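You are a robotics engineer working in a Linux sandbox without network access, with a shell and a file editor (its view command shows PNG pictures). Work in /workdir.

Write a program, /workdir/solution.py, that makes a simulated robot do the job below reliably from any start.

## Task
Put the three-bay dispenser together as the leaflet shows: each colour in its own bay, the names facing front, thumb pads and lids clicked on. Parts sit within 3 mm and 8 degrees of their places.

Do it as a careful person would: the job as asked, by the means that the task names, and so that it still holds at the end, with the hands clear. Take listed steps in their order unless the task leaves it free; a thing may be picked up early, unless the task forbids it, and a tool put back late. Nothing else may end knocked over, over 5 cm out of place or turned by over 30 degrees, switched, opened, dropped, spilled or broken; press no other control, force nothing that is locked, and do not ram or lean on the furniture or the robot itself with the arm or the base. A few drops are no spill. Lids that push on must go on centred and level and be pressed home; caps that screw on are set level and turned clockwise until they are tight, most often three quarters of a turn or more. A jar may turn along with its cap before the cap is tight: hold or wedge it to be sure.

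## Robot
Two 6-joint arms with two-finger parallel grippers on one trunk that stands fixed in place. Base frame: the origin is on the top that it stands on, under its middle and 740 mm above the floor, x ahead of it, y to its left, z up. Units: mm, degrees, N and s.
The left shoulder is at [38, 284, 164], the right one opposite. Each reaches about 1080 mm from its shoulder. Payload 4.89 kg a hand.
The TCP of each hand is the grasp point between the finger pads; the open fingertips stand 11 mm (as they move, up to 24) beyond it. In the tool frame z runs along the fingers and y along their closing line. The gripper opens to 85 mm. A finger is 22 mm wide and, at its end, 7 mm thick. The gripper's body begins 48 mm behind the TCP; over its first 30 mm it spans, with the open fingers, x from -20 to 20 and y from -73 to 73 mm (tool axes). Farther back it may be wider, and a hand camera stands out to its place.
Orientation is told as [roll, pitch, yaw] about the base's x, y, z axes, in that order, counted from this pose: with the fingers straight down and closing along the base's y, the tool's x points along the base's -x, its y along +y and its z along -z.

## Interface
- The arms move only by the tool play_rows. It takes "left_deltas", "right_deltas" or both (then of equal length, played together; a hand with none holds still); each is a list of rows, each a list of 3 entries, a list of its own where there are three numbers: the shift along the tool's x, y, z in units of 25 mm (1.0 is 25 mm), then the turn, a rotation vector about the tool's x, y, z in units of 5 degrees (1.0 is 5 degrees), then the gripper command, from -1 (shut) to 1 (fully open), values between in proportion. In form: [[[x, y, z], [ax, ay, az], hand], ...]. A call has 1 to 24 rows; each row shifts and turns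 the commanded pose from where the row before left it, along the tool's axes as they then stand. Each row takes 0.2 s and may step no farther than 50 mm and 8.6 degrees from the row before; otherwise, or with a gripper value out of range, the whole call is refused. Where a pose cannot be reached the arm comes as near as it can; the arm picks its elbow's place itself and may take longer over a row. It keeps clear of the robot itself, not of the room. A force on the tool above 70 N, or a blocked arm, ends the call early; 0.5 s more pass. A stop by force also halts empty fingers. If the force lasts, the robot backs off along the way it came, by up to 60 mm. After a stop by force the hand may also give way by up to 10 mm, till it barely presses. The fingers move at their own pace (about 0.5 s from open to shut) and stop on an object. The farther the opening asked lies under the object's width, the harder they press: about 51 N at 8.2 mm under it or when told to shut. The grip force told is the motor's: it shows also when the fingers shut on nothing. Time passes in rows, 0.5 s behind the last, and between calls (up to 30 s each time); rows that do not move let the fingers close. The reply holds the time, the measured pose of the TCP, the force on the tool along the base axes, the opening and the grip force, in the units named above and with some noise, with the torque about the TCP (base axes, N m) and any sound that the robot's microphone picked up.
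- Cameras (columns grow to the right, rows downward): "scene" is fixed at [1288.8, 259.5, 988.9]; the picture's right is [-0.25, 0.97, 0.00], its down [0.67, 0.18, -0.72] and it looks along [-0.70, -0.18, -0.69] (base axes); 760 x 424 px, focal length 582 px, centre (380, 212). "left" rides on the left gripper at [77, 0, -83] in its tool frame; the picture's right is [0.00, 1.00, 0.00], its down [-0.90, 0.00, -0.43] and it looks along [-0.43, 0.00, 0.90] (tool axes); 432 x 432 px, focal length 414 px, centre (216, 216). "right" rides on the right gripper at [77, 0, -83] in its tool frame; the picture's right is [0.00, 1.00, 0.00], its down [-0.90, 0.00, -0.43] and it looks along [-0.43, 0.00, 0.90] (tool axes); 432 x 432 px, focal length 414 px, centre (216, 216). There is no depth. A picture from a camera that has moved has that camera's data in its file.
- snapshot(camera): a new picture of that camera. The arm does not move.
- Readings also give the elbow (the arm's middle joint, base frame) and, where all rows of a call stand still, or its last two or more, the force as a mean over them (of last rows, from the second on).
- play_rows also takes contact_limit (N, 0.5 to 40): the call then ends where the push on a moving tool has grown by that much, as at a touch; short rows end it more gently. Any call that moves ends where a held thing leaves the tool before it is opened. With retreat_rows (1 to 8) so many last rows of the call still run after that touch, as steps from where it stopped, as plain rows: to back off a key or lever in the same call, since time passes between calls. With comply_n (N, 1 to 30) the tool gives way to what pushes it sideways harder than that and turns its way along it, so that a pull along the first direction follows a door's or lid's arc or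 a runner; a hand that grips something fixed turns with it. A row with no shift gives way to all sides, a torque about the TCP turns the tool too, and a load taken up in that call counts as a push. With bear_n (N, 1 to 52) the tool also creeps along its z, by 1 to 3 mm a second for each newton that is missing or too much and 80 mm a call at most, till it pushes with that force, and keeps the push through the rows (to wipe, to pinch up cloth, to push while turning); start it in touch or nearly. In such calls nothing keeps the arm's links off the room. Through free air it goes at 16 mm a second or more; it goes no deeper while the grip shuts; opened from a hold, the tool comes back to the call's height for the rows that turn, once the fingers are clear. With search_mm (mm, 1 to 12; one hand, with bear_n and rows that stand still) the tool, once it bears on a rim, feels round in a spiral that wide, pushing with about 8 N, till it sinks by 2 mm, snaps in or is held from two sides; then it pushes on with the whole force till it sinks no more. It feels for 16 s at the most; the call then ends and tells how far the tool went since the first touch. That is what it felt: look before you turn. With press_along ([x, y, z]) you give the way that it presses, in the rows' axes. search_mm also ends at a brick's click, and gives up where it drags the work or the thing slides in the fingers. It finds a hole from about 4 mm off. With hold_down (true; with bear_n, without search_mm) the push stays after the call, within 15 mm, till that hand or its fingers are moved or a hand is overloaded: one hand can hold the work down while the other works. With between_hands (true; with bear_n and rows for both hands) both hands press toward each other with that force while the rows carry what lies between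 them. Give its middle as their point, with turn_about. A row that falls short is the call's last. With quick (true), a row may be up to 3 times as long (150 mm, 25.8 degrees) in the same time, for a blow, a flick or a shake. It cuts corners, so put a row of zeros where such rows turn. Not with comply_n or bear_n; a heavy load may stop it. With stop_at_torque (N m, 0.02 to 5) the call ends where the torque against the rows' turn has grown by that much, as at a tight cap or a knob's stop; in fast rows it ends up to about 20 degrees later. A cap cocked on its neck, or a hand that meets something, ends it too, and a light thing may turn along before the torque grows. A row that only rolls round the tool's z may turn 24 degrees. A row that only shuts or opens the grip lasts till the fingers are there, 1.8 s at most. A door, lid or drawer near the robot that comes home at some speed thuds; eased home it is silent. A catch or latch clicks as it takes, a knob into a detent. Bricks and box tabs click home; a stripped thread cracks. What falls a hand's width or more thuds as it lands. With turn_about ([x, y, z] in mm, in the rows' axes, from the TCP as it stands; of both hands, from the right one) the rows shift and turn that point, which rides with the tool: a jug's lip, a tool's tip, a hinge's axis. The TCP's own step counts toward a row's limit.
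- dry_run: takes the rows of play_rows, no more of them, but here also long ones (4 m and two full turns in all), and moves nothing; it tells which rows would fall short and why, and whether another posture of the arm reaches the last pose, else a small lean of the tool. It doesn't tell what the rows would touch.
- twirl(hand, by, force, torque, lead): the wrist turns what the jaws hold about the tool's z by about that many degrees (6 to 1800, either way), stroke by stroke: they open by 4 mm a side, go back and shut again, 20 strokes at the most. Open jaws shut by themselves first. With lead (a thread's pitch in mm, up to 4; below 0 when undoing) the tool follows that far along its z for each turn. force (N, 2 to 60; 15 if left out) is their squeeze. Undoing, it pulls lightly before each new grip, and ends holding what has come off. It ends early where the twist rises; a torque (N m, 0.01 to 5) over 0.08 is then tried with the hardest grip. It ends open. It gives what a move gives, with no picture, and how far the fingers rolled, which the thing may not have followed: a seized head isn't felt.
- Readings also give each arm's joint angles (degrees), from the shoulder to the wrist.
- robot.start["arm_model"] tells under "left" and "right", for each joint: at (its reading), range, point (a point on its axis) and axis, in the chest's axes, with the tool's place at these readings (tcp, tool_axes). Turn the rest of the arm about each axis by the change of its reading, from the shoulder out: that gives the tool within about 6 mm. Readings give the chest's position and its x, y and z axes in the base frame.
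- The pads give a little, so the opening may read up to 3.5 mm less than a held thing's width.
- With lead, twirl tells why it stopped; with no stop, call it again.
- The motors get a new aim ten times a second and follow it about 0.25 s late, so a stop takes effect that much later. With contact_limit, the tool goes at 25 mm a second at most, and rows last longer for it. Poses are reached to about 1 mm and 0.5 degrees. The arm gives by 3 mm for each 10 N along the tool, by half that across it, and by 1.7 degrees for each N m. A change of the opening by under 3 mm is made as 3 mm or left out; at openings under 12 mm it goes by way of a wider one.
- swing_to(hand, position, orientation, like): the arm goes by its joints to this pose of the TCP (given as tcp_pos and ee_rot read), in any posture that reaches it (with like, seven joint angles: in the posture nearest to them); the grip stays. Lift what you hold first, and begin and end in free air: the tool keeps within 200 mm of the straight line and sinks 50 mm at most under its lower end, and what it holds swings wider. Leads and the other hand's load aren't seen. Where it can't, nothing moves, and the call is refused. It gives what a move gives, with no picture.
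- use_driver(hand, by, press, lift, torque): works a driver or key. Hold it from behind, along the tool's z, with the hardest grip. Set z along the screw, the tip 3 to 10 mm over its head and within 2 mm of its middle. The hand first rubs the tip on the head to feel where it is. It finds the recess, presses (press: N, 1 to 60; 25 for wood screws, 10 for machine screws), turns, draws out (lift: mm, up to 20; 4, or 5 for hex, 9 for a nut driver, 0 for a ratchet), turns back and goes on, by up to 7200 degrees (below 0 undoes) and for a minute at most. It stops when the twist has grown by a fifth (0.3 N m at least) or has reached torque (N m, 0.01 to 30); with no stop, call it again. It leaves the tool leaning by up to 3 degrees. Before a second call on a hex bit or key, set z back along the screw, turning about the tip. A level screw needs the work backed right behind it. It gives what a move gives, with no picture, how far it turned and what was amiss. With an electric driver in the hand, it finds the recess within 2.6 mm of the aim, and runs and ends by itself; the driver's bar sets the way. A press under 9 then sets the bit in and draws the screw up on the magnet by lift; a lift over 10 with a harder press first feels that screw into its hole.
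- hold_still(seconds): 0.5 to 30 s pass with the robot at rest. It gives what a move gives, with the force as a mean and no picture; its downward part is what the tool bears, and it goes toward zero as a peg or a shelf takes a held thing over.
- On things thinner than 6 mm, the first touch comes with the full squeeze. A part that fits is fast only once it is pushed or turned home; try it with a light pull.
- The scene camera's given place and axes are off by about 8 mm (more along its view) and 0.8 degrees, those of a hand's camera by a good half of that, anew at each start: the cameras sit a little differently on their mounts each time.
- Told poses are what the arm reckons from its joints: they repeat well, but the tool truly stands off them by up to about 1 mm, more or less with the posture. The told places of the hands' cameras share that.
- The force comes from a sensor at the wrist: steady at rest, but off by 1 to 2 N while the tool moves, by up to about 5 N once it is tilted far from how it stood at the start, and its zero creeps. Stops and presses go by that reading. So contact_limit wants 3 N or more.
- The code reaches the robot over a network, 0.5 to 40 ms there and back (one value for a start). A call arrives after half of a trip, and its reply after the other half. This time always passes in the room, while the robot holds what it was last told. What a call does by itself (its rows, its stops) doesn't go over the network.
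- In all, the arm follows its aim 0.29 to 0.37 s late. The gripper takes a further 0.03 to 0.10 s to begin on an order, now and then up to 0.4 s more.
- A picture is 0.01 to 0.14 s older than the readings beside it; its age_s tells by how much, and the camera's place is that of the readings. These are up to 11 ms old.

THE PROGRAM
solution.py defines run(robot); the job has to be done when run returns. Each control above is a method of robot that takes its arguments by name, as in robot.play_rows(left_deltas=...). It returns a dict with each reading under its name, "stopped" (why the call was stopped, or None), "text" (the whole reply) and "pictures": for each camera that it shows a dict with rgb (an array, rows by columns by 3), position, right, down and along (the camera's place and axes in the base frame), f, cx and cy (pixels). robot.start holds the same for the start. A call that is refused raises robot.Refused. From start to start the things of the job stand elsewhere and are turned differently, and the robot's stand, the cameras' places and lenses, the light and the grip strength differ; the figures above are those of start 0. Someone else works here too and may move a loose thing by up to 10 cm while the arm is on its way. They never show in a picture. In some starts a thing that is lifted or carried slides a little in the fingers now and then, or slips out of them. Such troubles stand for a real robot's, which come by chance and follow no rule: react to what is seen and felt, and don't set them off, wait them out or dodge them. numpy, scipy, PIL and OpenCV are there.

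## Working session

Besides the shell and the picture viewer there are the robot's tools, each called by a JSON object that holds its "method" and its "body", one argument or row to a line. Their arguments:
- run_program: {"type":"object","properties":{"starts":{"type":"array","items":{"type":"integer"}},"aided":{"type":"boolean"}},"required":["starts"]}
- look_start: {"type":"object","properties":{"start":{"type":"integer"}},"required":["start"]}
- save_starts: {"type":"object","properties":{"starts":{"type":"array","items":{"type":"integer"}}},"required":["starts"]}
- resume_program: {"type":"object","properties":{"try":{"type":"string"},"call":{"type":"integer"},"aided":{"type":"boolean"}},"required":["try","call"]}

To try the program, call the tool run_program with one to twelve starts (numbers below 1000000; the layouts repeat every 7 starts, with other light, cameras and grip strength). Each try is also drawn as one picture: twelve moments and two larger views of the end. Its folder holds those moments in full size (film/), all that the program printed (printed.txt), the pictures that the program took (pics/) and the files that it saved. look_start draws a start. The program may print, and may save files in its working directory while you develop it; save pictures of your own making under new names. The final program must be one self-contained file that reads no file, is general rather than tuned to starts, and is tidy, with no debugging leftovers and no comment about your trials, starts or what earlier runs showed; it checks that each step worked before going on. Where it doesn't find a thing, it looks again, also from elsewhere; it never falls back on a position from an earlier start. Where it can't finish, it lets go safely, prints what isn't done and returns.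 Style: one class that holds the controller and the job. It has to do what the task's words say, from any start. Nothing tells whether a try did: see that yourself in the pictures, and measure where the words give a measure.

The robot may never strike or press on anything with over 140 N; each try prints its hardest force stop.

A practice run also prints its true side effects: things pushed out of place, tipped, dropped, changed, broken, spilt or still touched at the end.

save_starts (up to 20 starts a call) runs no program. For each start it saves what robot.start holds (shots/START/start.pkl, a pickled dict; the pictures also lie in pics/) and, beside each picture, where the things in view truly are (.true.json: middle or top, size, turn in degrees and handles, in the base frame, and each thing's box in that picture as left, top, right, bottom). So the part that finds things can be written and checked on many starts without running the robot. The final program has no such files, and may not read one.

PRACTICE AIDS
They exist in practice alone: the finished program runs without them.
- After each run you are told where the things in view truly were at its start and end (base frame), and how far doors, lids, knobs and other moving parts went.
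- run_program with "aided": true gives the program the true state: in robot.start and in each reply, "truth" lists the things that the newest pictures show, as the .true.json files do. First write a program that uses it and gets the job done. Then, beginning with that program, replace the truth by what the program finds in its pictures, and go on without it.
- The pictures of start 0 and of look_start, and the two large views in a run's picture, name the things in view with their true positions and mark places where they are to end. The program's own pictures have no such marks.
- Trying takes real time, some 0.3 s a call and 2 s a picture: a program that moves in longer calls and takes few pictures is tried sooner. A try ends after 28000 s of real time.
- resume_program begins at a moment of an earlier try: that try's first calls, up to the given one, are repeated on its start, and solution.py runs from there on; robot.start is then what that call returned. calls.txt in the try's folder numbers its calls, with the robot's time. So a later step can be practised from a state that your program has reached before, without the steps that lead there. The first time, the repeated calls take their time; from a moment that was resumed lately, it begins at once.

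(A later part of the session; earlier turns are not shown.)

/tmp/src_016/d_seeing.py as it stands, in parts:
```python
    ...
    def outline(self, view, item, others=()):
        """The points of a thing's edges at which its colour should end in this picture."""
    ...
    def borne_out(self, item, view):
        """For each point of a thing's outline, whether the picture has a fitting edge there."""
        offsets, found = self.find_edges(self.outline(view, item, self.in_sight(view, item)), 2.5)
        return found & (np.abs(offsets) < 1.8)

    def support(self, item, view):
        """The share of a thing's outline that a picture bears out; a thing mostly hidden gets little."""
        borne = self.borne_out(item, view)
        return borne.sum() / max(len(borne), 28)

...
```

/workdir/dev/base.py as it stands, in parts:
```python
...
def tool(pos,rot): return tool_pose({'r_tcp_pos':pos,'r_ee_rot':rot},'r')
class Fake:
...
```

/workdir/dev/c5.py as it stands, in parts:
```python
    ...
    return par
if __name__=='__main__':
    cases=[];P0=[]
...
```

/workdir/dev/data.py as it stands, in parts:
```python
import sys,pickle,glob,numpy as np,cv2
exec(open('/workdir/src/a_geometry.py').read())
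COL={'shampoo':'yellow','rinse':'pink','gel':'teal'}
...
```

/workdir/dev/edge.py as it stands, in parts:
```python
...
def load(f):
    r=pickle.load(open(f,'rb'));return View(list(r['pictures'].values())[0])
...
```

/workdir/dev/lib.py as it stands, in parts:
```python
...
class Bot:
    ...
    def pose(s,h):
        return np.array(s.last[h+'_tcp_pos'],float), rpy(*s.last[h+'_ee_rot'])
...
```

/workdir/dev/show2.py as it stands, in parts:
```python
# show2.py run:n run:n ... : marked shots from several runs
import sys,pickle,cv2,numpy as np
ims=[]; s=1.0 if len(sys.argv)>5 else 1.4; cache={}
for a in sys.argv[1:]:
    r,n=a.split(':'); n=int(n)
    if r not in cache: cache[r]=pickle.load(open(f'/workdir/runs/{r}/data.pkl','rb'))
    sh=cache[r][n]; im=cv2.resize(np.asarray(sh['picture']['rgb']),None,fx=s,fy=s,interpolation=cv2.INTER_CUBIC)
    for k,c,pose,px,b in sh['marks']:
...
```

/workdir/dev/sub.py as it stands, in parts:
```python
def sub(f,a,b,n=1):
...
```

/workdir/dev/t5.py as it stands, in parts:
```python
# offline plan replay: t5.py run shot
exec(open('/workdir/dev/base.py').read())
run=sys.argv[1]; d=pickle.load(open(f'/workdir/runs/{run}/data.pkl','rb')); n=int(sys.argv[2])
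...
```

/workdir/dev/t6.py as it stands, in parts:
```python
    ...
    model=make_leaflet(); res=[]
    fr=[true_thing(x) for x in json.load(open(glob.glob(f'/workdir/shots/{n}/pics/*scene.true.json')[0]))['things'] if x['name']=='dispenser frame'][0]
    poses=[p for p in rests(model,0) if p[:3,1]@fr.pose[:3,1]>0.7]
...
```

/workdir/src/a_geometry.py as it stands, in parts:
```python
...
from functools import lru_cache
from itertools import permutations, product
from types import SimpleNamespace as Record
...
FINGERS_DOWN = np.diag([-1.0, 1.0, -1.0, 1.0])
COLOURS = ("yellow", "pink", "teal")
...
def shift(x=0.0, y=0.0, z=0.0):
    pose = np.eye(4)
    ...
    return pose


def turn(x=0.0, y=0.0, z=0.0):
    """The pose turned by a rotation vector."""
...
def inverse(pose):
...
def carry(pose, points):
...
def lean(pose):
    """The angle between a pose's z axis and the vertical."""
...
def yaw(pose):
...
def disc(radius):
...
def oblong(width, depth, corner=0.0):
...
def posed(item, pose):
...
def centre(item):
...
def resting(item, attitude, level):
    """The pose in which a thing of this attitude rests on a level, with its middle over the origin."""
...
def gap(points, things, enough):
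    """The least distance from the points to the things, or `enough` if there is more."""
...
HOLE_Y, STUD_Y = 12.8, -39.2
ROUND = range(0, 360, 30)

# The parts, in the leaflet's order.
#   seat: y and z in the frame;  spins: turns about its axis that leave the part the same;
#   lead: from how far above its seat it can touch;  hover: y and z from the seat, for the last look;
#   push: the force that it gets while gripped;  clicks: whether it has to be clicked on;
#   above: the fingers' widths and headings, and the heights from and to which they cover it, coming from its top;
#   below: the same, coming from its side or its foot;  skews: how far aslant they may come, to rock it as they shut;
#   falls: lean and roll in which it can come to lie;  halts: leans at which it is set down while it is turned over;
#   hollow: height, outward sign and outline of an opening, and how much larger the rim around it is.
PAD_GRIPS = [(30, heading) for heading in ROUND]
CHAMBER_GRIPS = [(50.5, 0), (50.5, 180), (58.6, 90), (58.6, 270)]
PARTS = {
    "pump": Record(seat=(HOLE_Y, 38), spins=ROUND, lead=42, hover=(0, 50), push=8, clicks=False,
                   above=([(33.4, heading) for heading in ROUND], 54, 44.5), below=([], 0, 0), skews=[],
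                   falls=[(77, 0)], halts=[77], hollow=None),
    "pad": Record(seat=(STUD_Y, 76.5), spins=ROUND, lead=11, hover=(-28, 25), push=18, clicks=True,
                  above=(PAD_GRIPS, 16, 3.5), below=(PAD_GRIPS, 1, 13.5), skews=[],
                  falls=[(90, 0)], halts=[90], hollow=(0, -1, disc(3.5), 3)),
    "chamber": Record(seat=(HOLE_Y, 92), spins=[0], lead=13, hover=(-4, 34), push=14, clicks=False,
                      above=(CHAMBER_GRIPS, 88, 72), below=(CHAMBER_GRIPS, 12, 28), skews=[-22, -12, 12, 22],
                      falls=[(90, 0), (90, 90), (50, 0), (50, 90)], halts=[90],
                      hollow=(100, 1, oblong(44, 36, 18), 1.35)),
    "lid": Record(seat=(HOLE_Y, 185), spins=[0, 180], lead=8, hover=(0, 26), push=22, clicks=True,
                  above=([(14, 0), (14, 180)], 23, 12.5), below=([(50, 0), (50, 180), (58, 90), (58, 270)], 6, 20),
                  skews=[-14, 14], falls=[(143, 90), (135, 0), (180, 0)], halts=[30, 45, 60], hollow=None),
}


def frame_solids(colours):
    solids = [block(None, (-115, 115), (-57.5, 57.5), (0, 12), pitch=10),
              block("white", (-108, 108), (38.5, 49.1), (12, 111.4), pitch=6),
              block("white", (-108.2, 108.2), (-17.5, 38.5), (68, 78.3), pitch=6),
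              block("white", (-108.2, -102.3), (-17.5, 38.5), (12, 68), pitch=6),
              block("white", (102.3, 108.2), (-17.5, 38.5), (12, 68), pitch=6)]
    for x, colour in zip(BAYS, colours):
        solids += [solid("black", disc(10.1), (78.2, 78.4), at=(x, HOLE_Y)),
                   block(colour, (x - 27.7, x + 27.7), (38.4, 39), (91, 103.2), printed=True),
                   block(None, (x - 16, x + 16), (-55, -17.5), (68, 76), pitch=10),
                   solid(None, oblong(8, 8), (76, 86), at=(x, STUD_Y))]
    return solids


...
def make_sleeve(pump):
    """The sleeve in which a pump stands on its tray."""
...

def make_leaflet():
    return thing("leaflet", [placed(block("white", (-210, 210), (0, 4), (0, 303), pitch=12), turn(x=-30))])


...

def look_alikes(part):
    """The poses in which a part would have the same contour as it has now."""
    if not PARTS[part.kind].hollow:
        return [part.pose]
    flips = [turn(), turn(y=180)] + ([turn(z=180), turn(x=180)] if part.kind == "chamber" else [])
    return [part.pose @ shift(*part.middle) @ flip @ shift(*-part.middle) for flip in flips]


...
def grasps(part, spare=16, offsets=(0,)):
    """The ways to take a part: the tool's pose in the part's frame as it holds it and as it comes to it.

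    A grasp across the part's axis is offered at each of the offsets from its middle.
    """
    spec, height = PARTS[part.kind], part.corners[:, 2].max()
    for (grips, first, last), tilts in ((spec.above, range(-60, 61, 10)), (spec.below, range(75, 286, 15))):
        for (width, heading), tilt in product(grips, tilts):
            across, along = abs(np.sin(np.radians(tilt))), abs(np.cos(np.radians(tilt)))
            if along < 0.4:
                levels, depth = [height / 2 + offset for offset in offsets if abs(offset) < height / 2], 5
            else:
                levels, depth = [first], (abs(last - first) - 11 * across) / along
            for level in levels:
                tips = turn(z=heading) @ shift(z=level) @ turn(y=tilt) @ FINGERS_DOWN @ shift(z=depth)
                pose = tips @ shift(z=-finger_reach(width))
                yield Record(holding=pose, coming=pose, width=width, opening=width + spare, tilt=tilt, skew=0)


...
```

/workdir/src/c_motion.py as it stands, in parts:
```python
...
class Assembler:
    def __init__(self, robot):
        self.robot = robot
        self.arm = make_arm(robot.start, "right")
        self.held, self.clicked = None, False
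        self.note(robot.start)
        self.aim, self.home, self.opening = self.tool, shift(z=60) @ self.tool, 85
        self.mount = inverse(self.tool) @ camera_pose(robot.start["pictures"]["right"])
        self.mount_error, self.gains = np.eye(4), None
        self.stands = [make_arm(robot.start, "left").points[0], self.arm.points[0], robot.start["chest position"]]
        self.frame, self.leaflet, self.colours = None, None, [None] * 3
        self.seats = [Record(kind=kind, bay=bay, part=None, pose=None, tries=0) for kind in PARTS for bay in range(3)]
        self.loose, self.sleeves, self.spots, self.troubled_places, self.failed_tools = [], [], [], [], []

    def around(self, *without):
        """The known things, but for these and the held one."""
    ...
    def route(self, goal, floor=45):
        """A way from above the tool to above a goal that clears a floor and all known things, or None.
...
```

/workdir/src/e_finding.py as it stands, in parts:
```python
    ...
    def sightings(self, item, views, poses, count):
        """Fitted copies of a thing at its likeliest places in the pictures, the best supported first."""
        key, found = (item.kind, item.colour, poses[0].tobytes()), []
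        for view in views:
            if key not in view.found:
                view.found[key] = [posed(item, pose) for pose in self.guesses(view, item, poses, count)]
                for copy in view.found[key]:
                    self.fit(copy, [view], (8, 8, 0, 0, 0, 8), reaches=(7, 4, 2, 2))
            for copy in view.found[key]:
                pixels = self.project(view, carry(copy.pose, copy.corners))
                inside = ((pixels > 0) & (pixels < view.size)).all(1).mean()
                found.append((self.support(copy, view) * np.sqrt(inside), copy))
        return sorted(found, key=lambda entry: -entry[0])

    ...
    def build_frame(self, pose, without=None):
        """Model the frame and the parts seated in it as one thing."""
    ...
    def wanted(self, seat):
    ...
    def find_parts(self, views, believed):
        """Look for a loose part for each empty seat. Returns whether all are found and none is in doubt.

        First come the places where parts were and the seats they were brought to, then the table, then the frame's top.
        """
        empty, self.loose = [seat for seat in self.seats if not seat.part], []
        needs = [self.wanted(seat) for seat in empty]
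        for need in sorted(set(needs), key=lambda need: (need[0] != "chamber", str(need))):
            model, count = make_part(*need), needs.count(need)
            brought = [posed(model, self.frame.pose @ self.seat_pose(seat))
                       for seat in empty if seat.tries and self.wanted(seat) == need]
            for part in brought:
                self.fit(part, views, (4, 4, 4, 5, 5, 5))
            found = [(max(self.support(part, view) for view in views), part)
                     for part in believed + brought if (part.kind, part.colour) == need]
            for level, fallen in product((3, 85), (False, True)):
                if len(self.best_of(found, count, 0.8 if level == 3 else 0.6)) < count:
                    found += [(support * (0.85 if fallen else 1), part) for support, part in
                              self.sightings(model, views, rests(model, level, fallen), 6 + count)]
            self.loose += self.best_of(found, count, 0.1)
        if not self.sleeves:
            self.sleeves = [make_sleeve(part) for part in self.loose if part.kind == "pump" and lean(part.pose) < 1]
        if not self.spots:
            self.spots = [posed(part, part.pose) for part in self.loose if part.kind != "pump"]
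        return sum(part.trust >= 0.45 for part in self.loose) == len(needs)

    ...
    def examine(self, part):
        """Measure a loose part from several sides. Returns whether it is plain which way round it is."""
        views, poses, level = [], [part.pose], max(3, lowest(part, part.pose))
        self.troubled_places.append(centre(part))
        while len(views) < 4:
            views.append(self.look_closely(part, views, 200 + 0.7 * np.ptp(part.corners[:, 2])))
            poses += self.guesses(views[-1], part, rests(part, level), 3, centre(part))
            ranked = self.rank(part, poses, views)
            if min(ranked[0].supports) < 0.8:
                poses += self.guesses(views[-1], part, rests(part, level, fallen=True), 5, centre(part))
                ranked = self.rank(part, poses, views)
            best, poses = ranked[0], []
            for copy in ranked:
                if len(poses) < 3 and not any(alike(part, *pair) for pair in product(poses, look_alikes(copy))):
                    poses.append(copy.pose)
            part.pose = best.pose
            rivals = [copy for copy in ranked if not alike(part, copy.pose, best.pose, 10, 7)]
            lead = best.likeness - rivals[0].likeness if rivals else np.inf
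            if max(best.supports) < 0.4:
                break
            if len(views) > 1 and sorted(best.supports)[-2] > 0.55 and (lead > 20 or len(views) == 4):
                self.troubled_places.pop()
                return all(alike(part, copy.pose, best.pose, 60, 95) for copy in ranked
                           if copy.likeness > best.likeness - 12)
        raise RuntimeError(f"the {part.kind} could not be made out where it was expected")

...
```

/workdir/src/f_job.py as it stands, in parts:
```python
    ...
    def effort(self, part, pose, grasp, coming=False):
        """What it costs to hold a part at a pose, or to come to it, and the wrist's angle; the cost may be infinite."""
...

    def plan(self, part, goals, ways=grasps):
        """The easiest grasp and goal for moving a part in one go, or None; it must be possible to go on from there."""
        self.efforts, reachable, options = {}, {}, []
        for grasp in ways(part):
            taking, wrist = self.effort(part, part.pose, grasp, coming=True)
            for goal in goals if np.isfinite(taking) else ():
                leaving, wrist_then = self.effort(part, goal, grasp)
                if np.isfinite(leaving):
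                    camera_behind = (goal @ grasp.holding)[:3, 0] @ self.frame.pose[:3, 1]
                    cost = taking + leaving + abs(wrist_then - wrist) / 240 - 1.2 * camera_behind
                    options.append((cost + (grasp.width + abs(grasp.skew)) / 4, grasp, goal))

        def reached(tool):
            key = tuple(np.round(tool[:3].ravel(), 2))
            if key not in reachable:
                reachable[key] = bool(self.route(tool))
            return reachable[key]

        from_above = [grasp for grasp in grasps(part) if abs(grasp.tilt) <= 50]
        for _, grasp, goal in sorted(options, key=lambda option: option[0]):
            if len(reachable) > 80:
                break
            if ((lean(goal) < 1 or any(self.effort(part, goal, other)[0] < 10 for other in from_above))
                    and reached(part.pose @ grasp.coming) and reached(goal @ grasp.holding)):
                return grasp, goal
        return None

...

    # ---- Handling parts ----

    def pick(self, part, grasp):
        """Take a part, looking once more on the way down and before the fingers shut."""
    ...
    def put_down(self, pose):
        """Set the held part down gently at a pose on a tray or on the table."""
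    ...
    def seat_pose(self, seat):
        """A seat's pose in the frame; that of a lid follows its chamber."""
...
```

```bash
cd /workdir && python3 dev/show2.py 017_start6:68 017_start6:69 017_start3:77 017_start3:79 017_start4:96 017_start4:98 017_start3:146 017_start3:181
```

```text
(no output)
```

View /tmp/m.png

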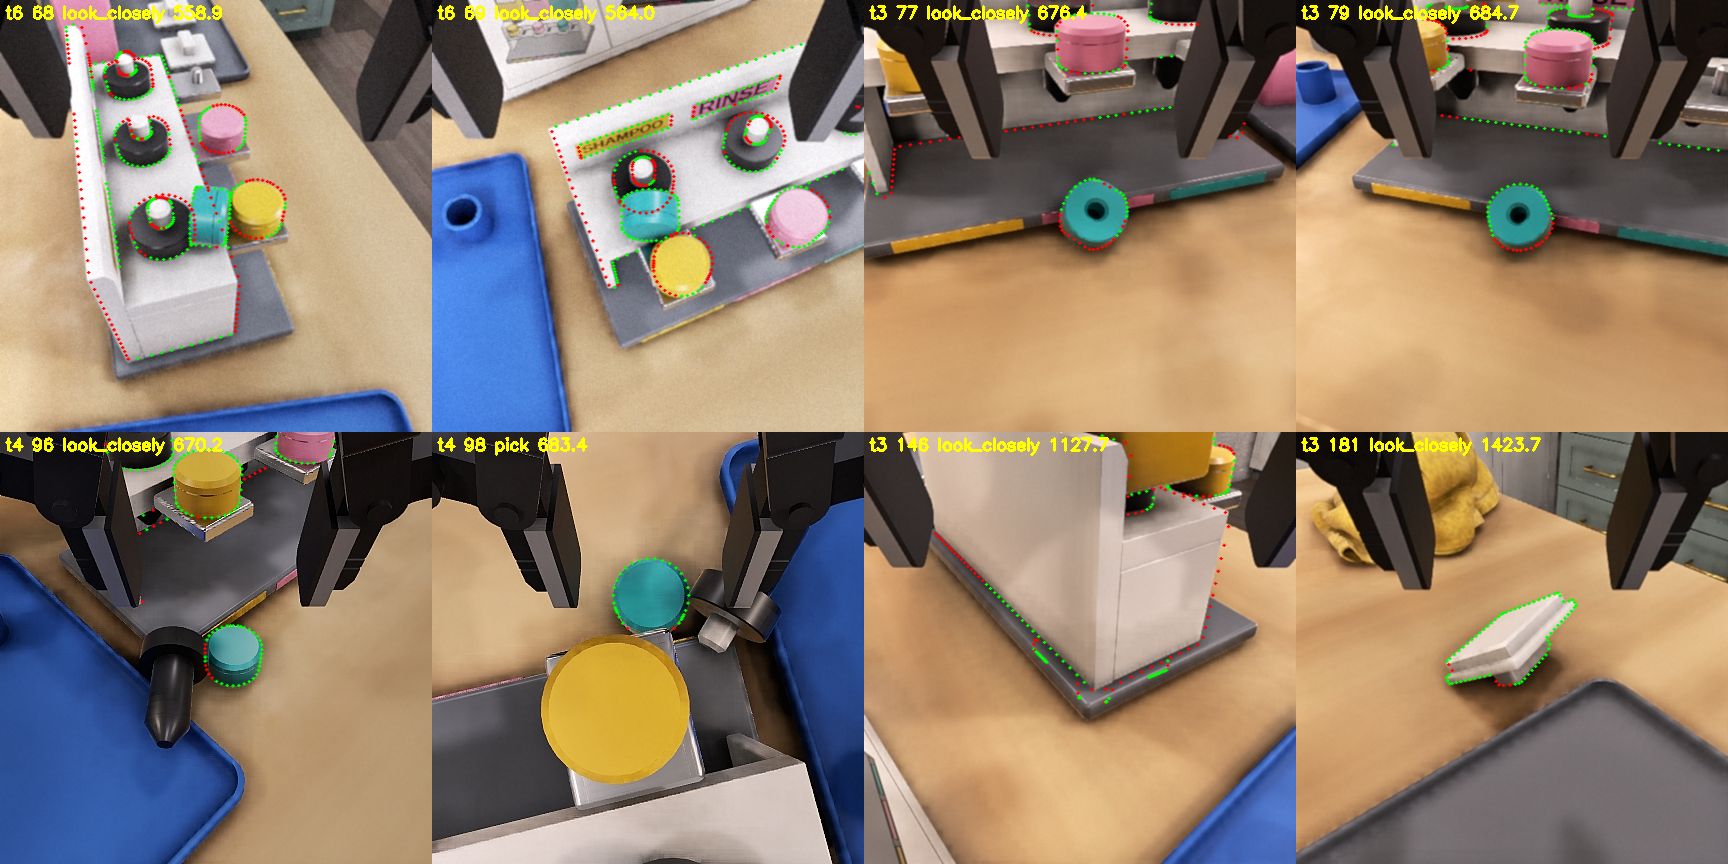

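```bash
cd /workdir && cat > /tmp/p2.py <<'EOF'
exec(open('dev/sub.py').read())
A='src/a_geometry.py'
s=open(A).read()
i=s.index("# The parts, in the leaflet's order."); j=s.index("def frame_solids")
s=s[:i]+'''# The parts, in the leaflet's order.
#   seat: y and z in the frame;  spins: turns about its axis that leave the part the same;
#   lead: from how far above its seat it can touch;  hover: y and z from the seat, for the last look;
#   push: the force that it gets while gripped;  clicks: whether it has to be clicked on;  tray: where it comes from;
#   above: the fingers' widths and headings, and the heights from and to which they cover it, coming from its top;
#   below: the same, coming from its foot;  waist: the height at which they take it from the side;
#   skews: how far aslant they may come, so that they rock it as they shut;
#   falls: lean and roll in which it can come to lie;  halts: leans at which it is set down while it is turned over;
#   hollow: height, outward sign and outline of an opening, and how much larger the rim around it is.
PUMP_GRIPS = [(33.4, heading) for heading in ROUND]
PAD_GRIPS = [(30, heading) for heading in ROUND]
CHAMBER_GRIPS = [(50.5, 0), (50.5, 180), (58.6, 90), (58.6, 270)]
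PARTS = {
    "pump": Record(seat=(HOLE_Y, 38), spins=ROUND, lead=42, hover=(0, 50), push=8, clicks=False, tray=0,
                   above=(PUMP_GRIPS, 54, 44.5), below=(PUMP_GRIPS, 41, 52), waist=47.5, skews=[],
                   falls=[(77, 0), (99, 0)], halts=[77], hollow=None),
    "pad": Record(seat=(STUD_Y, 76.5), spins=ROUND, lead=11, hover=(-28, 25), push=18, clicks=True, tray=0,
                  above=(PAD_GRIPS, 16, 3.5), below=(PAD_GRIPS, 1, 13.5), waist=8.5, skews=[],
                  falls=[(87, 0), (60, 0), (33, 0)], halts=[87], hollow=(0, -1, disc(3.5), 3)),
    "chamber": Record(seat=(HOLE_Y, 92), spins=[0], lead=13, hover=(-4, 34), push=14, clicks=False, tray=1,
                      above=(CHAMBER_GRIPS, 88, 72), below=(CHAMBER_GRIPS, 12, 28), waist=50, skews=[-22, -12, 12, 22],
                      falls=[(90, 0), (90, 90), (50, 0), (50, 90)], halts=[90],
                      hollow=(100, 1, oblong(44, 36, 18), 1.35)),
    "lid": Record(seat=(HOLE_Y, 185), spins=[0, 180], lead=8, hover=(0, 26), push=22, clicks=True, tray=1,
                  above=([(14, 0), (14, 180)], 23, 12.5), below=([(50, 0), (50, 180), (58, 90), (58, 270)], 6, 20),
                  waist=10, skews=[-14, 14], falls=[(144, 90), (135, 0), (180, 0)], halts=[30, 45, 60], hollow=None),
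}


'''+s[j:]
open(A,'w').write(s)
sub(A,"[height / 2 + offset for offset in offsets if abs(offset) < height / 2], 5","[spec.waist + offset for offset in offsets if height > 2.5 * abs(offset)], 5")
sub(A,"height > 2.5 * abs(offset)","3 * abs(offset) < height")
sub(A,'''def look_alikes(part):''','''def levelled(part):
    """A part's pose; a round one is spun so that its y axis lies level."""
    spin = np.degrees(np.arctan2(part.pose[2, 1], part.pose[2, 0]))
    return part.pose @ turn(z=spin) if PARTS[part.kind].spins is ROUND and lean(part.pose) > 1 else part.pose


def look_alikes(part):''')
C='src/c_motion.py'
E='src/e_finding.py'
sub(E,'''[posed(part, part.pose) for part in self.loose if part.kind != "pump"]''','''[(PARTS[one.kind].tray, (centre(one) + centre(other))[:2] / 2)
                          for one, other in combinations_with_replacement(self.loose, 2)
                          if PARTS[one.kind].tray == PARTS[other.kind].tray]''')
sub(A,"from itertools import permutations, product","from itertools import combinations_with_replacement, permutations, product")
sub(E,"            part.pose = best.pose\n","            part.pose = levelled(best)\n")
sub(E,'''                found.append((self.support(copy, view) * np.sqrt(inside), copy))''','''                shown = len(self.borne_out(copy, view)) / (len(self.outline(view, copy).points) + 1)
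                found.append((self.support(copy, view) * np.sqrt(inside * min(1, shown / 0.7)), copy))''')
F='src/f_job.py'
s=open(F).read()
i=s.index("    def plan("); j=s.index("    # ---- Handling parts")
s=s[:i]+'''    def plan(self, part, goals, ways=grasps, onward=False):
        """The easiest grasp and goal for moving a part in one go, or None.

        With onward, only goals count at which the part can then be taken from its top.
        """
        self.efforts, reachable, options = {}, {}, []
        for grasp in ways(part):
            taking, wrist = self.effort(part, part.pose, grasp, coming=True)
            for goal in goals if np.isfinite(taking) else ():
                leaving, wrist_then = self.effort(part, goal, grasp)
                if np.isfinite(leaving):
                    camera_behind = (goal @ grasp.holding)[:3, 0] @ self.frame.pose[:3, 1]
                    cost = taking + leaving + abs(wrist_then - wrist) / 240 - 1.2 * camera_behind
                    options.append((cost + (grasp.width + abs(grasp.skew)) / 4, grasp, goal))

        def reached(tool):
            key = tuple(np.round(tool[:3].ravel(), 2))
            if key not in reachable:
                reachable[key] = bool(self.route(tool))
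            return reachable[key]

        from_top = [grasp for grasp in grasps(part) if abs(grasp.tilt) <= 50]
        for _, grasp, goal in sorted(options, key=lambda option: option[0]):
            if len(reachable) > 80:
                break
            if ((not onward or any(self.effort(part, goal, other)[0] < 8 and reached(goal @ other.holding)
                                   for other in from_top))
                    and reached(part.pose @ grasp.coming) and reached(goal @ grasp.holding)):
                return grasp, goal
        return None

    def free_spots(self, part):
        """A few places on a part's own tray, well apart, with the most room around them."""
        enough, chosen = np.ptp(part.corners, axis=0).max() / 2 + 30, []
        spots = [spot for tray, spot in self.spots if tray == PARTS[part.kind].tray]
        for spot in sorted(spots, key=lambda spot: np.linalg.norm(spot - self.frame.pose[:2, 3]) / 20
                           - gap([(*spot, 15)], self.around(part), enough)):
            if all(np.linalg.norm(spot - other) > 25 for other in chosen):
                chosen.append(spot)
        return chosen[:4]

    def turn_over(self, part):
        """Set a part that cannot go straight to its seat down on a free spot: upright, lying better, or as it is."""
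        spec, others, spots = PARTS[part.kind], self.around(part), self.free_spots(part)
        rolls = {heading for _, heading in spec.above[0] + spec.below[0]}
        standing = [turn()] if part.kind != "pump" else []
        lying = [turn(y=tip) @ turn(z=roll) for tip, roll in product(spec.halts, rolls)]
        steps = [(standing, [centre(part)[:2]], False), (lying, [centre(part)[:2]], True), ([part.pose], [], False)]
        for ways, (attitudes, here, onward) in product((grasps, awkward_grasps), steps):
            goals = [shift(*spot) @ resting(part, turn(z=a) @ attitude, 4)
                     for spot, a, attitude in product(spots + here, ROUND, attitudes)]
            goals = [goal for goal in goals if gap(carry(goal, part.points), others, 12) >= 12]
            plan = goals and self.plan(part, goals, ways, onward)
            if plan:
                self.pick(part, plan[0])
                self.put_down(plan[1])
                return
        self.troubled_places.append(centre(part))
        raise RuntimeError(f"there is no way to take the {part.kind}")

'''+s[j:]
open(F,'w').write(s)
sub('dev/debug.py',"def plan(self, part, goals, ways=grasps):\n        p = super().plan(part, goals, ways)","def plan(self, part, goals, ways=grasps, onward=False):\n        p = super().plan(part, goals, ways, onward)")
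EOF
python3 /tmp/p2.py && cat > dev/t8.py <<'EOF'
# planner coverage on random fallen poses: t8.py kind n [seed]
exec(open('/workdir/dev/base.py').read())
kind=sys.argv[1]; rng=np.random.default_rng(int(sys.argv[3]) if len(sys.argv)>3 else 0)
LEAF={0:(268,192.7,56),1:(274,188.4,44),2:(236,169,38),3:(280.3,194.4,56),4:(320.1,248.6,56),5:(223.2,179.7,53),6:(256,177,51)}
def world(n,kind,bay):
    S=Assembler(Fake(n)); S.colours=COLOURS; S.passable=lambda p: True
    T=json.load(open(glob.glob(f'/workdir/shots/{n}/pics/*scene.true.json')[0]))['things']
    things=[t for t in map(true_thing,T) if t]
    fp=[t for t in things if t.kind=='frame'][0].pose; S.loose=[t for t in things if t.kind!='frame']
    S.sleeves=[make_sleeve(p) for p in S.loose if p.kind=='pump']
    S.spots=[(PARTS[a.kind].tray,(centre(a)+centre(b))[:2]/2) for a,b in combinations_with_replacement(S.loose,2) if PARTS[a.kind].tray==PARTS[b.kind].tray]
    x,y,a=LEAF[n]; S.leaflet=posed(make_leaflet(),shift(x,y,0)@turn(z=a))
    for s in S.seats:
        p=min((p for p in S.loose if (p.kind,p.colour)==S.wanted(s)),key=lambda p:np.linalg.norm(centre(p)[:2]-fp[:2,3]))
        if (s.kind,s.bay)==(kind,bay): break
        s.part,s.pose=p,S.seat_pose(s); S.loose=[q for q in S.loose if q is not p]
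    S.build_frame(fp); S.tool=S.home
    return S,p,s
def solve(S,part,seat,verbose=False):
    steps=[]
    S.pick=lambda p,g: steps.append(f"t{g.tilt}/h{lean(p.pose@g.coming@FINGERS_DOWN):.0f}")
    def put(p): part.pose=p if part.kind!='lid' or lean(p)>70 else shift(*carry(p,part.middle)[:2],4)@turn(z=yaw(p)); part.pose=levelled(part); steps.append(f"L{lean(p):.0f}")
    S.put_down=put
    goals=[S.frame.pose@S.seat_pose(seat)@turn(z=a) for a in PARTS[part.kind].spins]
    for k in range(5):
        if S.plan(part,goals): return True,steps
        try: S.turn_over(part)
        except RuntimeError: return False,steps
    return False,steps
if __name__=='__main__':
  for k in range(int(sys.argv[2])):
    n,bay=rng.integers(7),rng.integers(3); S,part,seat=world(n,kind,bay)
    a,b=centre(part)[:2],(S.frame.pose@S.seat_pose(seat))[:2,3]
    while True:
        xy=a+(b-a)*rng.random()+rng.normal(0,45,2)
        tip,roll={'pump':[(77,0)],'pad':[(87,0),(180,0)],'chamber':[(90,0),(90,90),(90,180),(90,270)],'lid':[(144,90),(144,270)]}[kind][rng.integers({'pump':1,'pad':2,'chamber':4,'lid':2}[kind])]
        part.pose=shift(*xy)@resting(part,turn(z=rng.random()*360)@turn(y=tip)@turn(z=roll),2)
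        l=carry(inverse(S.frame.pose),centre(part))
        if gap(carry(part.pose,part.points),S.around(part),1)>0.5 and not (abs(l[0])<115 and abs(l[1])<57) and all(np.linalg.norm(centre(o)[:2]-xy)>25 for o in S.loose if o is not part): break
    g=gap(carry(part.pose,part.points),S.around(part),40); t=time.time(); r=solve(S,part,seat)
    print(n,bay,xy.round(),'frame',l[:2].round(),'tip',tip,'gap %.0f'%g,r,'%.0fs'%(time.time()-t),flush=True)
EOF
(timeout 550 python3 dev/t8.py pump 20 > /tmp/o1 2>&1 &) ; timeout 550 python3 dev/t8.py pad 16 > /tmp/o2 2>&1; sleep 1; cat /tmp/o1; echo; cat /tmp/o2
```

```text
5 1 [205. -47.] frame [-160.   69.] tip 77 gap 15 (True, []) 1s
4 2 [198. -57.] frame [-171.  -14.] tip 77 gap 19 (True, []) 0s
0 2 [177. -69.] frame [-158.   69.] tip 77 gap 8 (True, []) 0s
2 0 [207. -23.] frame [-131.   24.] tip 77 gap 2 (True, ['t-60/h33', 'L77']) 4s
4 1 [ 64. -55.] frame [-266.   80.] tip 77 gap 7 (True, []) 0s
6 2 [249.  17.] frame [-45.  89.] tip 77 gap 5 (True, ['t120/h43', 'L77']) 2s
4 2 [230. -47.] frame [-141.  -30.] tip 77 gap 8 (True, []) 0s
1 0 [108. -19.] frame [-185.  129.] tip 77 gap 30 (True, []) 0s
5 1 [ 77. -60.] frame [-240.  169.] tip 77 gap 3 (True, []) 1s
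3 1 [273. -30.] frame [-142.    6.] tip 77 gap 3 (False, []) 2s
6 0 [210. -93.] frame [-150.   39.] tip 77 gap 3 (True, []) 0s
4 0 [140.  36.] frame [-148.   93.] tip 77 gap 16 (True, ['t270/h13', 'L77']) 4s
3 1 [273. -29.] frame [-141.    7.] tip 77 gap 7 (False, []) 2s
1 0 [178. -47.] frame [-145.   64.] tip 77 gap 12 (True, []) 0s
0 2 [158.  -8.] frame [-118.  120.] tip 77 gap 15 (True, []) 0s
3 2 [229.  -8.] frame [-154.   54.] tip 77 gap 25 (True, []) 0s
1 0 [196.  60.] frame [-68. 141.] tip 77 gap 9 (True, []) 0s
0 1 [239.  75.] frame [ -4. 101.] tip 77 gap 22 (True, []) 0s
6 0 [171. -43.] frame [-142.  101.] tip 77 gap 8 (True, []) 0s
2 2 [130. -86.] frame [-227.   -2.] tip 77 gap 11 (True, []) 1s

5 1 [368. -62.] frame [-84. -75.] tip 180 gap 3 (True, ['t240/h60', 'L87']) 4s
1 2 [  42. -286.] frame [-395.  -49.] tip 180 gap 40 (True, ['t240/h60', 'L87']) 5s
5 0 [ 179. -133.] frame [-246.   44.] tip 87 gap 26 (True, []) 1s
4 1 [336. -36.] frame [-57. -96.] tip 180 gap 23 (True, ['t135/h45', 'L87']) 5s
6 2 [ 189. -187.] frame [-231.  -13.] tip 87 gap 40 (True, []) 0s
5 0 [200. -33.] frame [-151.   81.] tip 180 gap 11 (True, ['t135/h45', 'L87']) 3s
4 2 [ 247. -116.] frame [-176.  -91.] tip 180 gap 40 (True, ['t240/h60', 'L87']) 5s
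3 1 [436.   8.] frame [ -7. -92.] tip 87 gap 23 (True, ['t105/h18', 'L87']) 5s
3 2 [328. -91.] frame [-152.  -75.] tip 87 gap 22 (True, []) 0s
2 2 [ 211. -221.] frame [-208. -158.] tip 180 gap 40 (True, ['t240/h60', 'L87']) 5s
1 1 [ 228. -150.] frame [-165.  -48.] tip 87 gap 34 (True, ['t90/h3', 'L87']) 4s
1 1 [ 206. -167.] frame [-193.  -50.] tip 87 gap 40 (True, ['t105/h18', 'L87']) 6s
5 2 [ 226. -160.] frame [-242.  -10.] tip 180 gap 40 (True, ['t240/h60', 'L87']) 4s
1 1 [ 194. -135.] frame [-184.  -16.] tip 87 gap 23 (True, ['t105/h18', 'L87']) 4s
5 2 [473. 126.] frame [131. -61.] tip 180 gap 2 (True, ['t135/h45', 'L87']) 3s
0 2 [ 207. -213.] frame [-258.  -38.] tip 180 gap 40 (True, ['t240/h60', 'L87']) 4s
```

```bash
cd /workdir && (timeout 550 python3 dev/t8.py chamber 24 > /tmp/o1 2>&1 &) ; timeout 550 python3 dev/t8.py lid 20 > /tmp/o2 2>&1; sleep 45; cat /tmp/o1; echo; cat /tmp/o2
```

```text
5 1 [467. 195.] frame [186. -18.] tip 90 gap 3 (True, []) 0s
5 1 [471. 184.] frame [180. -28.] tip 90 gap 7 (True, ['t-60/h37', 'L0']) 1s
5 2 [470. 311.] frame [285.  42.] tip 90 gap 40 (True, ['t-60/h30', 'L0']) 1s
6 2 [472. 170.] frame [221.  39.] tip 90 gap 38 (True, ['t-60/h30', 'L0']) 1s
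1 1 [418. 189.] frame [188. 115.] tip 90 gap 40 (True, ['t270/h0', 'L90']) 1s
0 1 [459. 186.] frame [213. -16.] tip 90 gap 10 (True, ['t240/h30', 'L90', 't-40/h50', 'L0']) 2s
3 0 [383. 276.] frame [161. 124.] tip 90 gap 9 (False, []) 2s
2 0 [519. 310.] frame [289. 201.] tip 90 gap 25 (True, ['t90/h0', 'L90']) 3s
3 2 [496. 314.] frame [264.  64.] tip 90 gap 40 (True, ['t-50/h40', 'L0']) 1s
0 0 [636. 269.] frame [ 383. -112.] tip 90 gap 6 (False, ['t255/h15', 'L90', 't255/h15', 'L90', 't255/h15', 'L90', 't255/h15', 'L90', 't255/h15', 'L90']) 15s
2 2 [327. 128.] frame [ 40. 114.] tip 90 gap 25 (True, ['t-40/h50', 'L0']) 4s
3 1 [436. 242.] frame [170.  61.] tip 90 gap 29 (True, ['t120/h30', 'L90']) 1s
1 0 [348. 136.] frame [100. 112.] tip 90 gap 8 (False, ['t135/h45', 'L90', 't135/h45', 'L90', 't135/h45', 'L90', 't135/h45', 'L90', 't135/h45', 'L90']) 4s
0 2 [442. 214.] frame [226.  14.] tip 90 gap 40 (True, []) 0s
0 0 [477. 324.] frame [337.  50.] tip 90 gap 26 (True, []) 0s
3 1 [394. 222.] frame [128.  80.] tip 90 gap 1 (True, ['t-60/h37', 'L0']) 1s
5 0 [360. 246.] frame [171.  98.] tip 90 gap 20 (True, []) 0s
6 2 [483. 170.] frame [229.  31.] tip 90 gap 13 (True, ['t-60/h30', 'L0']) 1s
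5 0 [490. 371.] frame [346.  58.] tip 90 gap 1 (False, []) 3s
1 0 [529. 323.] frame [356. 157.] tip 90 gap 23 (False, []) 3s
5 2 [436. 263.] frame [227.  44.] tip 90 gap 40 (True, ['t90/h0', 'L90', 't50/h40', 'L0']) 2s
6 2 [424. 189.] frame [201.  86.] tip 90 gap 33 (True, ['t90/h0', 'L90', 't50/h40', 'L0']) 3s
6 0 [493. 311.] frame [336. 124.] tip 90 gap 9 (True, []) 0s
5 0 [492. 397.] frame [370.  70.] tip 90 gap 21 (True, ['t75/h15', 'L90']) 1s

5 1 [564. 190.] frame [ 235. -103.] tip 144 gap 40 (True, ['t255/h39', 'L60']) 2s
5 1 [503. 223.] frame [229. -33.] tip 144 gap 40 (True, ['t120/h24', 'L60']) 1s
5 0 [484. 164.] frame [170. -49.] tip 144 gap 23 (True, ['t150/h6', 'L144', 't105/h39', 'L60']) 3s
4 1 [492. 191.] frame [213. -40.] tip 144 gap 40 (True, ['t105/h39', 'L60']) 2s
3 1 [581. 230.] frame [256. -56.] tip 144 gap 40 (True, ['t255/h39', 'L60']) 3s
2 0 [485.  95.] frame [170.  20.] tip 144 gap 21 (True, ['t255/h39', 'L60']) 2s
2 2 [701. 161.] frame [395.  -8.] tip 144 gap 40 (True, ['t255/h39', 'L60']) 2s
2 2 [554.  98.] frame [235.  -7.] tip 144 gap 40 (True, ['t105/h39', 'L60']) 2s
5 0 [562.  62.] frame [ 126. -171.] tip 144 gap 40 (True, ['t255/h39', 'L60']) 2s
0 0 [395. -38.] frame [ -6. -91.] tip 144 gap 7 (True, ['t255/h39', 'L60']) 2s
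1 0 [515.  93.] frame [210. -21.] tip 144 gap 40 (True, ['t255/h39', 'L60']) 2s
3 0 [485. 200.] frame [171.  -3.] tip 144 gap 35 (True, ['t165/h21', 'L144', 't105/h39', 'L60']) 3s
4 2 [615. 121.] frame [ 253. -176.] tip 144 gap 40 (True, ['t120/h24', 'L60']) 1s
5 2 [553. 224.] frame [257. -75.] tip 144 gap 40 (True, ['t210/h6', 'L144', 't255/h39', 'L60']) 3s
0 2 [648. 164.] frame [ 304. -183.] tip 144 gap 40 (True, ['t210/h6', 'L144', 't255/h39', 'L60']) 3s
3 2 [572. 337.] frame [331.  22.] tip 144 gap 40 (True, ['t255/h41', 'L60']) 3s
1 1 [585. 147.] frame [298. -18.] tip 144 gap 40 (True, ['t255/h39', 'L60']) 2s
1 0 [489.  55.] frame [167. -36.] tip 144 gap 27 (True, ['t165/h21', 'L144', 't105/h39', 'L60']) 3s
4 1 [577. 173.] frame [ 261. -113.] tip 144 gap 40 (True, ['t120/h24', 'L60']) 1s
0 0 [530. 172.] frame [242. -81.] tip 144 gap 7 (True, ['t120/h24', 'L60']) 1s
```

```bash
cd /workdir && cat > /tmp/p3.py <<'EOF'
exec(open('dev/sub.py').read())
A='src/a_geometry.py'; C='src/c_motion.py'; E='src/e_finding.py'; F='src/f_job.py'
sub(A,"from itertools import combinations_with_replacement, permutations, product","from itertools import permutations, product")
sub(A,'''def make_leaflet():''','''def make_tray(parts):
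    """What is known to be flat tray, from the parts that stand on it: its outline and some spots within."""
    corners = np.vstack([carry(part.pose, part.corners)[:, :2] for part in parts])
    return Record(outline=cv2.convexHull(corners.astype(np.float32)),
                  spots=[(centre(one) + centre(other))[:2] / 2 for one, other in product(parts, parts)])


def margin(points, trays):
    """How far the points keep from the rim of the tray that they are on."""
    return 15 + max(min(cv2.pointPolygonTest(tray.outline, (float(x), float(y)), True) for x, y, _ in points)
                    for tray in trays)


def make_leaflet():''')
sub(A,"  tray: where it comes from;","")
s=open(A).read().replace(" tray=0,","").replace(" tray=1,",""); open(A,'w').write(s)
s=open(E).read()
i=s.index("        if not self.sleeves:"); j=s.index("        return sum(part.trust")
s=s[:i]+'''        if not any(seat.tries for seat in self.seats):
            self.sleeves = [make_sleeve(part) for part in self.loose if part.kind == "pump" and lean(part.pose) < 1]
            groups = [[part for part in self.loose if part.kind in kinds] for kinds in TRAYS]
            self.trays = [make_tray(parts) for parts in groups if parts]
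'''+s[j:]
open(E,'w').write(s)
sub(A,'''CHAMBER_GRIPS = [(50.5, 0), (50.5, 180), (58.6, 90), (58.6, 270)]
''','''CHAMBER_GRIPS = [(50.5, 0), (50.5, 180), (58.6, 90), (58.6, 270)]
''')
sub(A,'''

def frame_solids(colours):''','''TRAYS = (("pump", "pad"), ("chamber", "lid"))


def frame_solids(colours):''')
sub(C,"self.sleeves, self.spots,","self.sleeves, self.trays,")
s=open(F).read()
i=s.index("    def free_spots("); j=s.index("    # ---- Handling parts")
s=s[:i]+'''    def free_spots(self, part):
        """A few places on the trays, well apart, with the most room around them."""
        enough, chosen = np.ptp(part.corners, axis=0).max() / 2 + 25, []

        def merit(spot):
            room = gap([(*spot, 15)], self.around(part), min(enough, margin([(*spot, 0)], self.trays) + 25))
            return room - np.linalg.norm(spot - centre(part)[:2]) / 40

        for spot in sorted((spot for tray in self.trays for spot in tray.spots), key=merit, reverse=True):
            if all(np.linalg.norm(spot - other) > 40 for other in chosen):
                chosen.append(spot)
        return chosen[:5]

    def turn_over(self, part):
        """Set a part that cannot go straight to its seat down on a free spot: upright, lying better, or as it is."""
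        spec, others, spots = PARTS[part.kind], self.around(part), self.free_spots(part)
        rolls = {heading for _, heading in spec.above[0] + spec.below[0]}
        standing = [turn()] if part.kind != "pump" else []
        lying = [turn(y=tip) @ turn(z=roll) for tip, roll in product(spec.halts, rolls)]
        for ways, attitudes in product((grasps, awkward_grasps), (standing, lying, [part.pose])):
            poses = [resting(part, turn(z=a) @ attitude, 4) for a, attitude in product(ROUND, attitudes)]
            goals = [shift(*spot) @ pose for spot, pose in product(spots, poses)]
            goals = [goal for goal in goals if margin(carry(goal, part.corners), self.trays) > 0]
            if attitudes is standing or attitudes is lying:
                goals += [shift(*centre(part)[:2]) @ pose for pose in poses]
            else:
                goals = [goal for goal in goals if np.linalg.norm(carry(goal, part.middle) - centre(part)) > 30]
            goals = [goal for goal in goals if gap(carry(goal, part.points), others, 12) >= 12]
            plan = goals and self.plan(part, goals, ways, onward=attitudes is lying)
            if plan:
                self.pick(part, plan[0])
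                self.put_down(plan[1])
                return
        self.troubled_places.append(centre(part))
        raise RuntimeError(f"there is no way to take the {part.kind}")

'''+s[j:]
open(F,'w').write(s)
s=open('dev/t8.py').read()
i=s.index("    S.spots="); j=s.index("    x,y,a=LEAF")
s=s[:i]+"    S.trays=[make_tray([p for p in S.loose if p.kind in k]) for k in TRAYS]\n"+s[j:]
s=s.replace('steps.append(f"L{lean(p):.0f}")','steps.append(f"L{lean(p):.0f}@{centre(part)[0]:.0f},{centre(part)[1]:.0f}")')
open('dev/t8.py','w').write(s)
EOF
python3 /tmp/p3.py; sed -n '/^PUMP_GRIPS/,/^def frame_solids/p' src/a_geometry.py;  (timeout 550 python3 dev/t8.py chamber 24 > /tmp/o1 2>&1 &) ; timeout 550 python3 dev/t8.py pad 16 > /tmp/o2 2>&1; sleep 20; cat /tmp/o1; echo; cat /tmp/o2
```

```text
PUMP_GRIPS = [(33.4, heading) for heading in ROUND]
PAD_GRIPS = [(30, heading) for heading in ROUND]
CHAMBER_GRIPS = [(50.5, 0), (50.5, 180), (58.6, 90), (58.6, 270)]
PARTS = {
    "pump": Record(seat=(HOLE_Y, 38), spins=ROUND, lead=42, hover=(0, 50), push=8, clicks=False,
                   above=(PUMP_GRIPS, 54, 44.5), below=(PUMP_GRIPS, 41, 52), waist=47.5, skews=[],
                   falls=[(77, 0), (99, 0)], halts=[77], hollow=None),
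    "pad": Record(seat=(STUD_Y, 76.5), spins=ROUND, lead=11, hover=(-28, 25), push=18, clicks=True,
                  above=(PAD_GRIPS, 16, 3.5), below=(PAD_GRIPS, 1, 13.5), waist=8.5, skews=[],
                  falls=[(87, 0), (60, 0), (33, 0)], halts=[87], hollow=(0, -1, disc(3.5), 3)),
    "chamber": Record(seat=(HOLE_Y, 92), spins=[0], lead=13, hover=(-4, 34), push=14, clicks=False,
                      above=(CHAMBER_GRIPS, 88, 72), below=(CHAMBER_GRIPS, 12, 28), waist=50, skews=[-22, -12, 12, 22],
                      falls=[(90, 0), (90, 90), (50, 0), (50, 90)], halts=[90],
                      hollow=(100, 1, oblong(44, 36, 18), 1.35)),
    "lid": Record(seat=(HOLE_Y, 185), spins=[0, 180], lead=8, hover=(0, 26), push=22, clicks=True,
                  above=([(14, 0), (14, 180)], 23, 12.5), below=([(50, 0), (50, 180), (58, 90), (58, 270)], 6, 20),
                  waist=10, skews=[-14, 14], falls=[(144, 90), (135, 0), (180, 0)], halts=[30, 45, 60], hollow=None),
}
TRAYS = (("pump", "pad"), ("chamber", "lid"))


def frame_solids(colours):
5 1 [467. 195.] frame [186. -18.] tip 90 gap 3 (True, []) 0s
5 1 [471. 184.] frame [180. -28.] tip 90 gap 7 (True, ['t-60/h37', 'L0@474,240']) 1s
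5 2 [470. 311.] frame [285.  42.] tip 90 gap 40 (True, ['t-60/h30', 'L0@569,336']) 1s
6 2 [472. 170.] frame [221.  39.] tip 90 gap 38 (True, ['t-60/h30', 'L0@601,297']) 1s
1 1 [418. 189.] frame [188. 115.] tip 90 gap 40 (True, ['t270/h0', 'L90@418,189']) 1s
0 1 [459. 186.] frame [213. -16.] tip 90 gap 10 (True, ['t240/h30', 'L90@459,186', 't-40/h50', 'L0@459,186']) 2s
3 0 [383. 276.] frame [161. 124.] tip 90 gap 9 (True, ['t270/h12', 'L90@230,-170', 't-50/h40', 'L0@230,-170']) 2s
2 0 [519. 310.] frame [289. 201.] tip 90 gap 25 (True, ['t120/h30', 'L90@172,-229', 't105/h15', 'L90@172,-229']) 2s
3 2 [496. 314.] frame [264.  64.] tip 90 gap 40 (True, ['t-50/h40', 'L0@494,289']) 2s
0 0 [636. 269.] frame [ 383. -112.] tip 90 gap 6 (True, ['t255/h15', 'L90@197,-230', 't105/h15', 'L90@197,-230']) 2s
2 2 [327. 128.] frame [ 40. 114.] tip 90 gap 25 (True, ['t-40/h50', 'L0@481,159']) 5s
3 1 [436. 242.] frame [170.  61.] tip 90 gap 29 (True, ['t120/h30', 'L90@436,242']) 1s
1 0 [348. 136.] frame [100. 112.] tip 90 gap 8 (False, []) 1s
0 2 [442. 214.] frame [226.  14.] tip 90 gap 40 (True, []) 0s
0 0 [477. 324.] frame [337.  50.] tip 90 gap 26 (True, []) 0s
3 1 [394. 222.] frame [128.  80.] tip 90 gap 1 (True, ['t-60/h37', 'L0@461,258']) 1s
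5 0 [360. 246.] frame [171.  98.] tip 90 gap 20 (True, []) 0s
6 2 [483. 170.] frame [229.  31.] tip 90 gap 13 (True, ['t-60/h30', 'L0@474,170']) 1s
5 0 [490. 371.] frame [346.  58.] tip 90 gap 1 (True, ['t105/h15', 'L90@190,-166', 't105/h15', 'L90@190,-166']) 1s
1 0 [529. 323.] frame [356. 157.] tip 90 gap 23 (False, []) 2s
5 2 [436. 263.] frame [227.  44.] tip 90 gap 40 (True, ['t90/h0', 'L90@436,263', 't-50/h40', 'L0@569,336']) 2s
6 2 [424. 189.] frame [201.  86.] tip 90 gap 33 (True, ['t90/h0', 'L90@424,189', 't-60/h30', 'L0@601,297']) 2s
6 0 [493. 311.] frame [336. 124.] tip 90 gap 9 (True, []) 0s
5 0 [492. 397.] frame [370.  70.] tip 90 gap 21 (True, ['t75/h15', 'L90@492,397']) 1s

5 1 [368. -62.] frame [-84. -75.] tip 180 gap 3 (True, ['t240/h60', 'L87@236,-120']) 4s
1 2 [  42. -286.] frame [-395.  -49.] tip 180 gap 40 (True, ['t240/h60', 'L87@188,-226']) 5s
5 0 [ 179. -133.] frame [-246.   44.] tip 87 gap 26 (True, []) 0s
4 1 [336. -36.] frame [-57. -96.] tip 180 gap 23 (True, ['t240/h60', 'L87@231,-111']) 4s
6 2 [ 189. -187.] frame [-231.  -13.] tip 87 gap 40 (True, []) 0s
5 0 [200. -33.] frame [-151.   81.] tip 180 gap 11 (True, ['t135/h45', 'L87@190,-166']) 3s
4 2 [ 247. -116.] frame [-176.  -91.] tip 180 gap 40 (True, ['t240/h60', 'L87@231,-111']) 5s
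3 1 [436.   8.] frame [ -7. -92.] tip 87 gap 23 (True, ['t105/h18', 'L87@267,-116']) 5s
3 2 [328. -91.] frame [-152.  -75.] tip 87 gap 22 (True, []) 0s
2 2 [ 211. -221.] frame [-208. -158.] tip 180 gap 40 (True, ['t240/h60', 'L87@198,-210']) 5s
1 1 [ 228. -150.] frame [-165.  -48.] tip 87 gap 34 (True, ['t90/h3', 'L87@229,-176']) 4s
1 1 [ 206. -167.] frame [-193.  -50.] tip 87 gap 40 (True, ['t105/h18', 'L87@229,-176']) 6s
5 2 [ 226. -160.] frame [-242.  -10.] tip 180 gap 40 (True, ['t135/h45', 'L87@226,-160']) 4s
1 1 [ 194. -135.] frame [-184.  -16.] tip 87 gap 23 (True, ['t105/h18', 'L87@229,-176']) 4s
5 2 [473. 126.] frame [131. -61.] tip 180 gap 2 (True, ['t135/h45', 'L87@236,-120']) 4s
0 2 [ 207. -213.] frame [-258.  -38.] tip 180 gap 40 (True, ['t240/h60', 'L87@219,-206']) 4s
```

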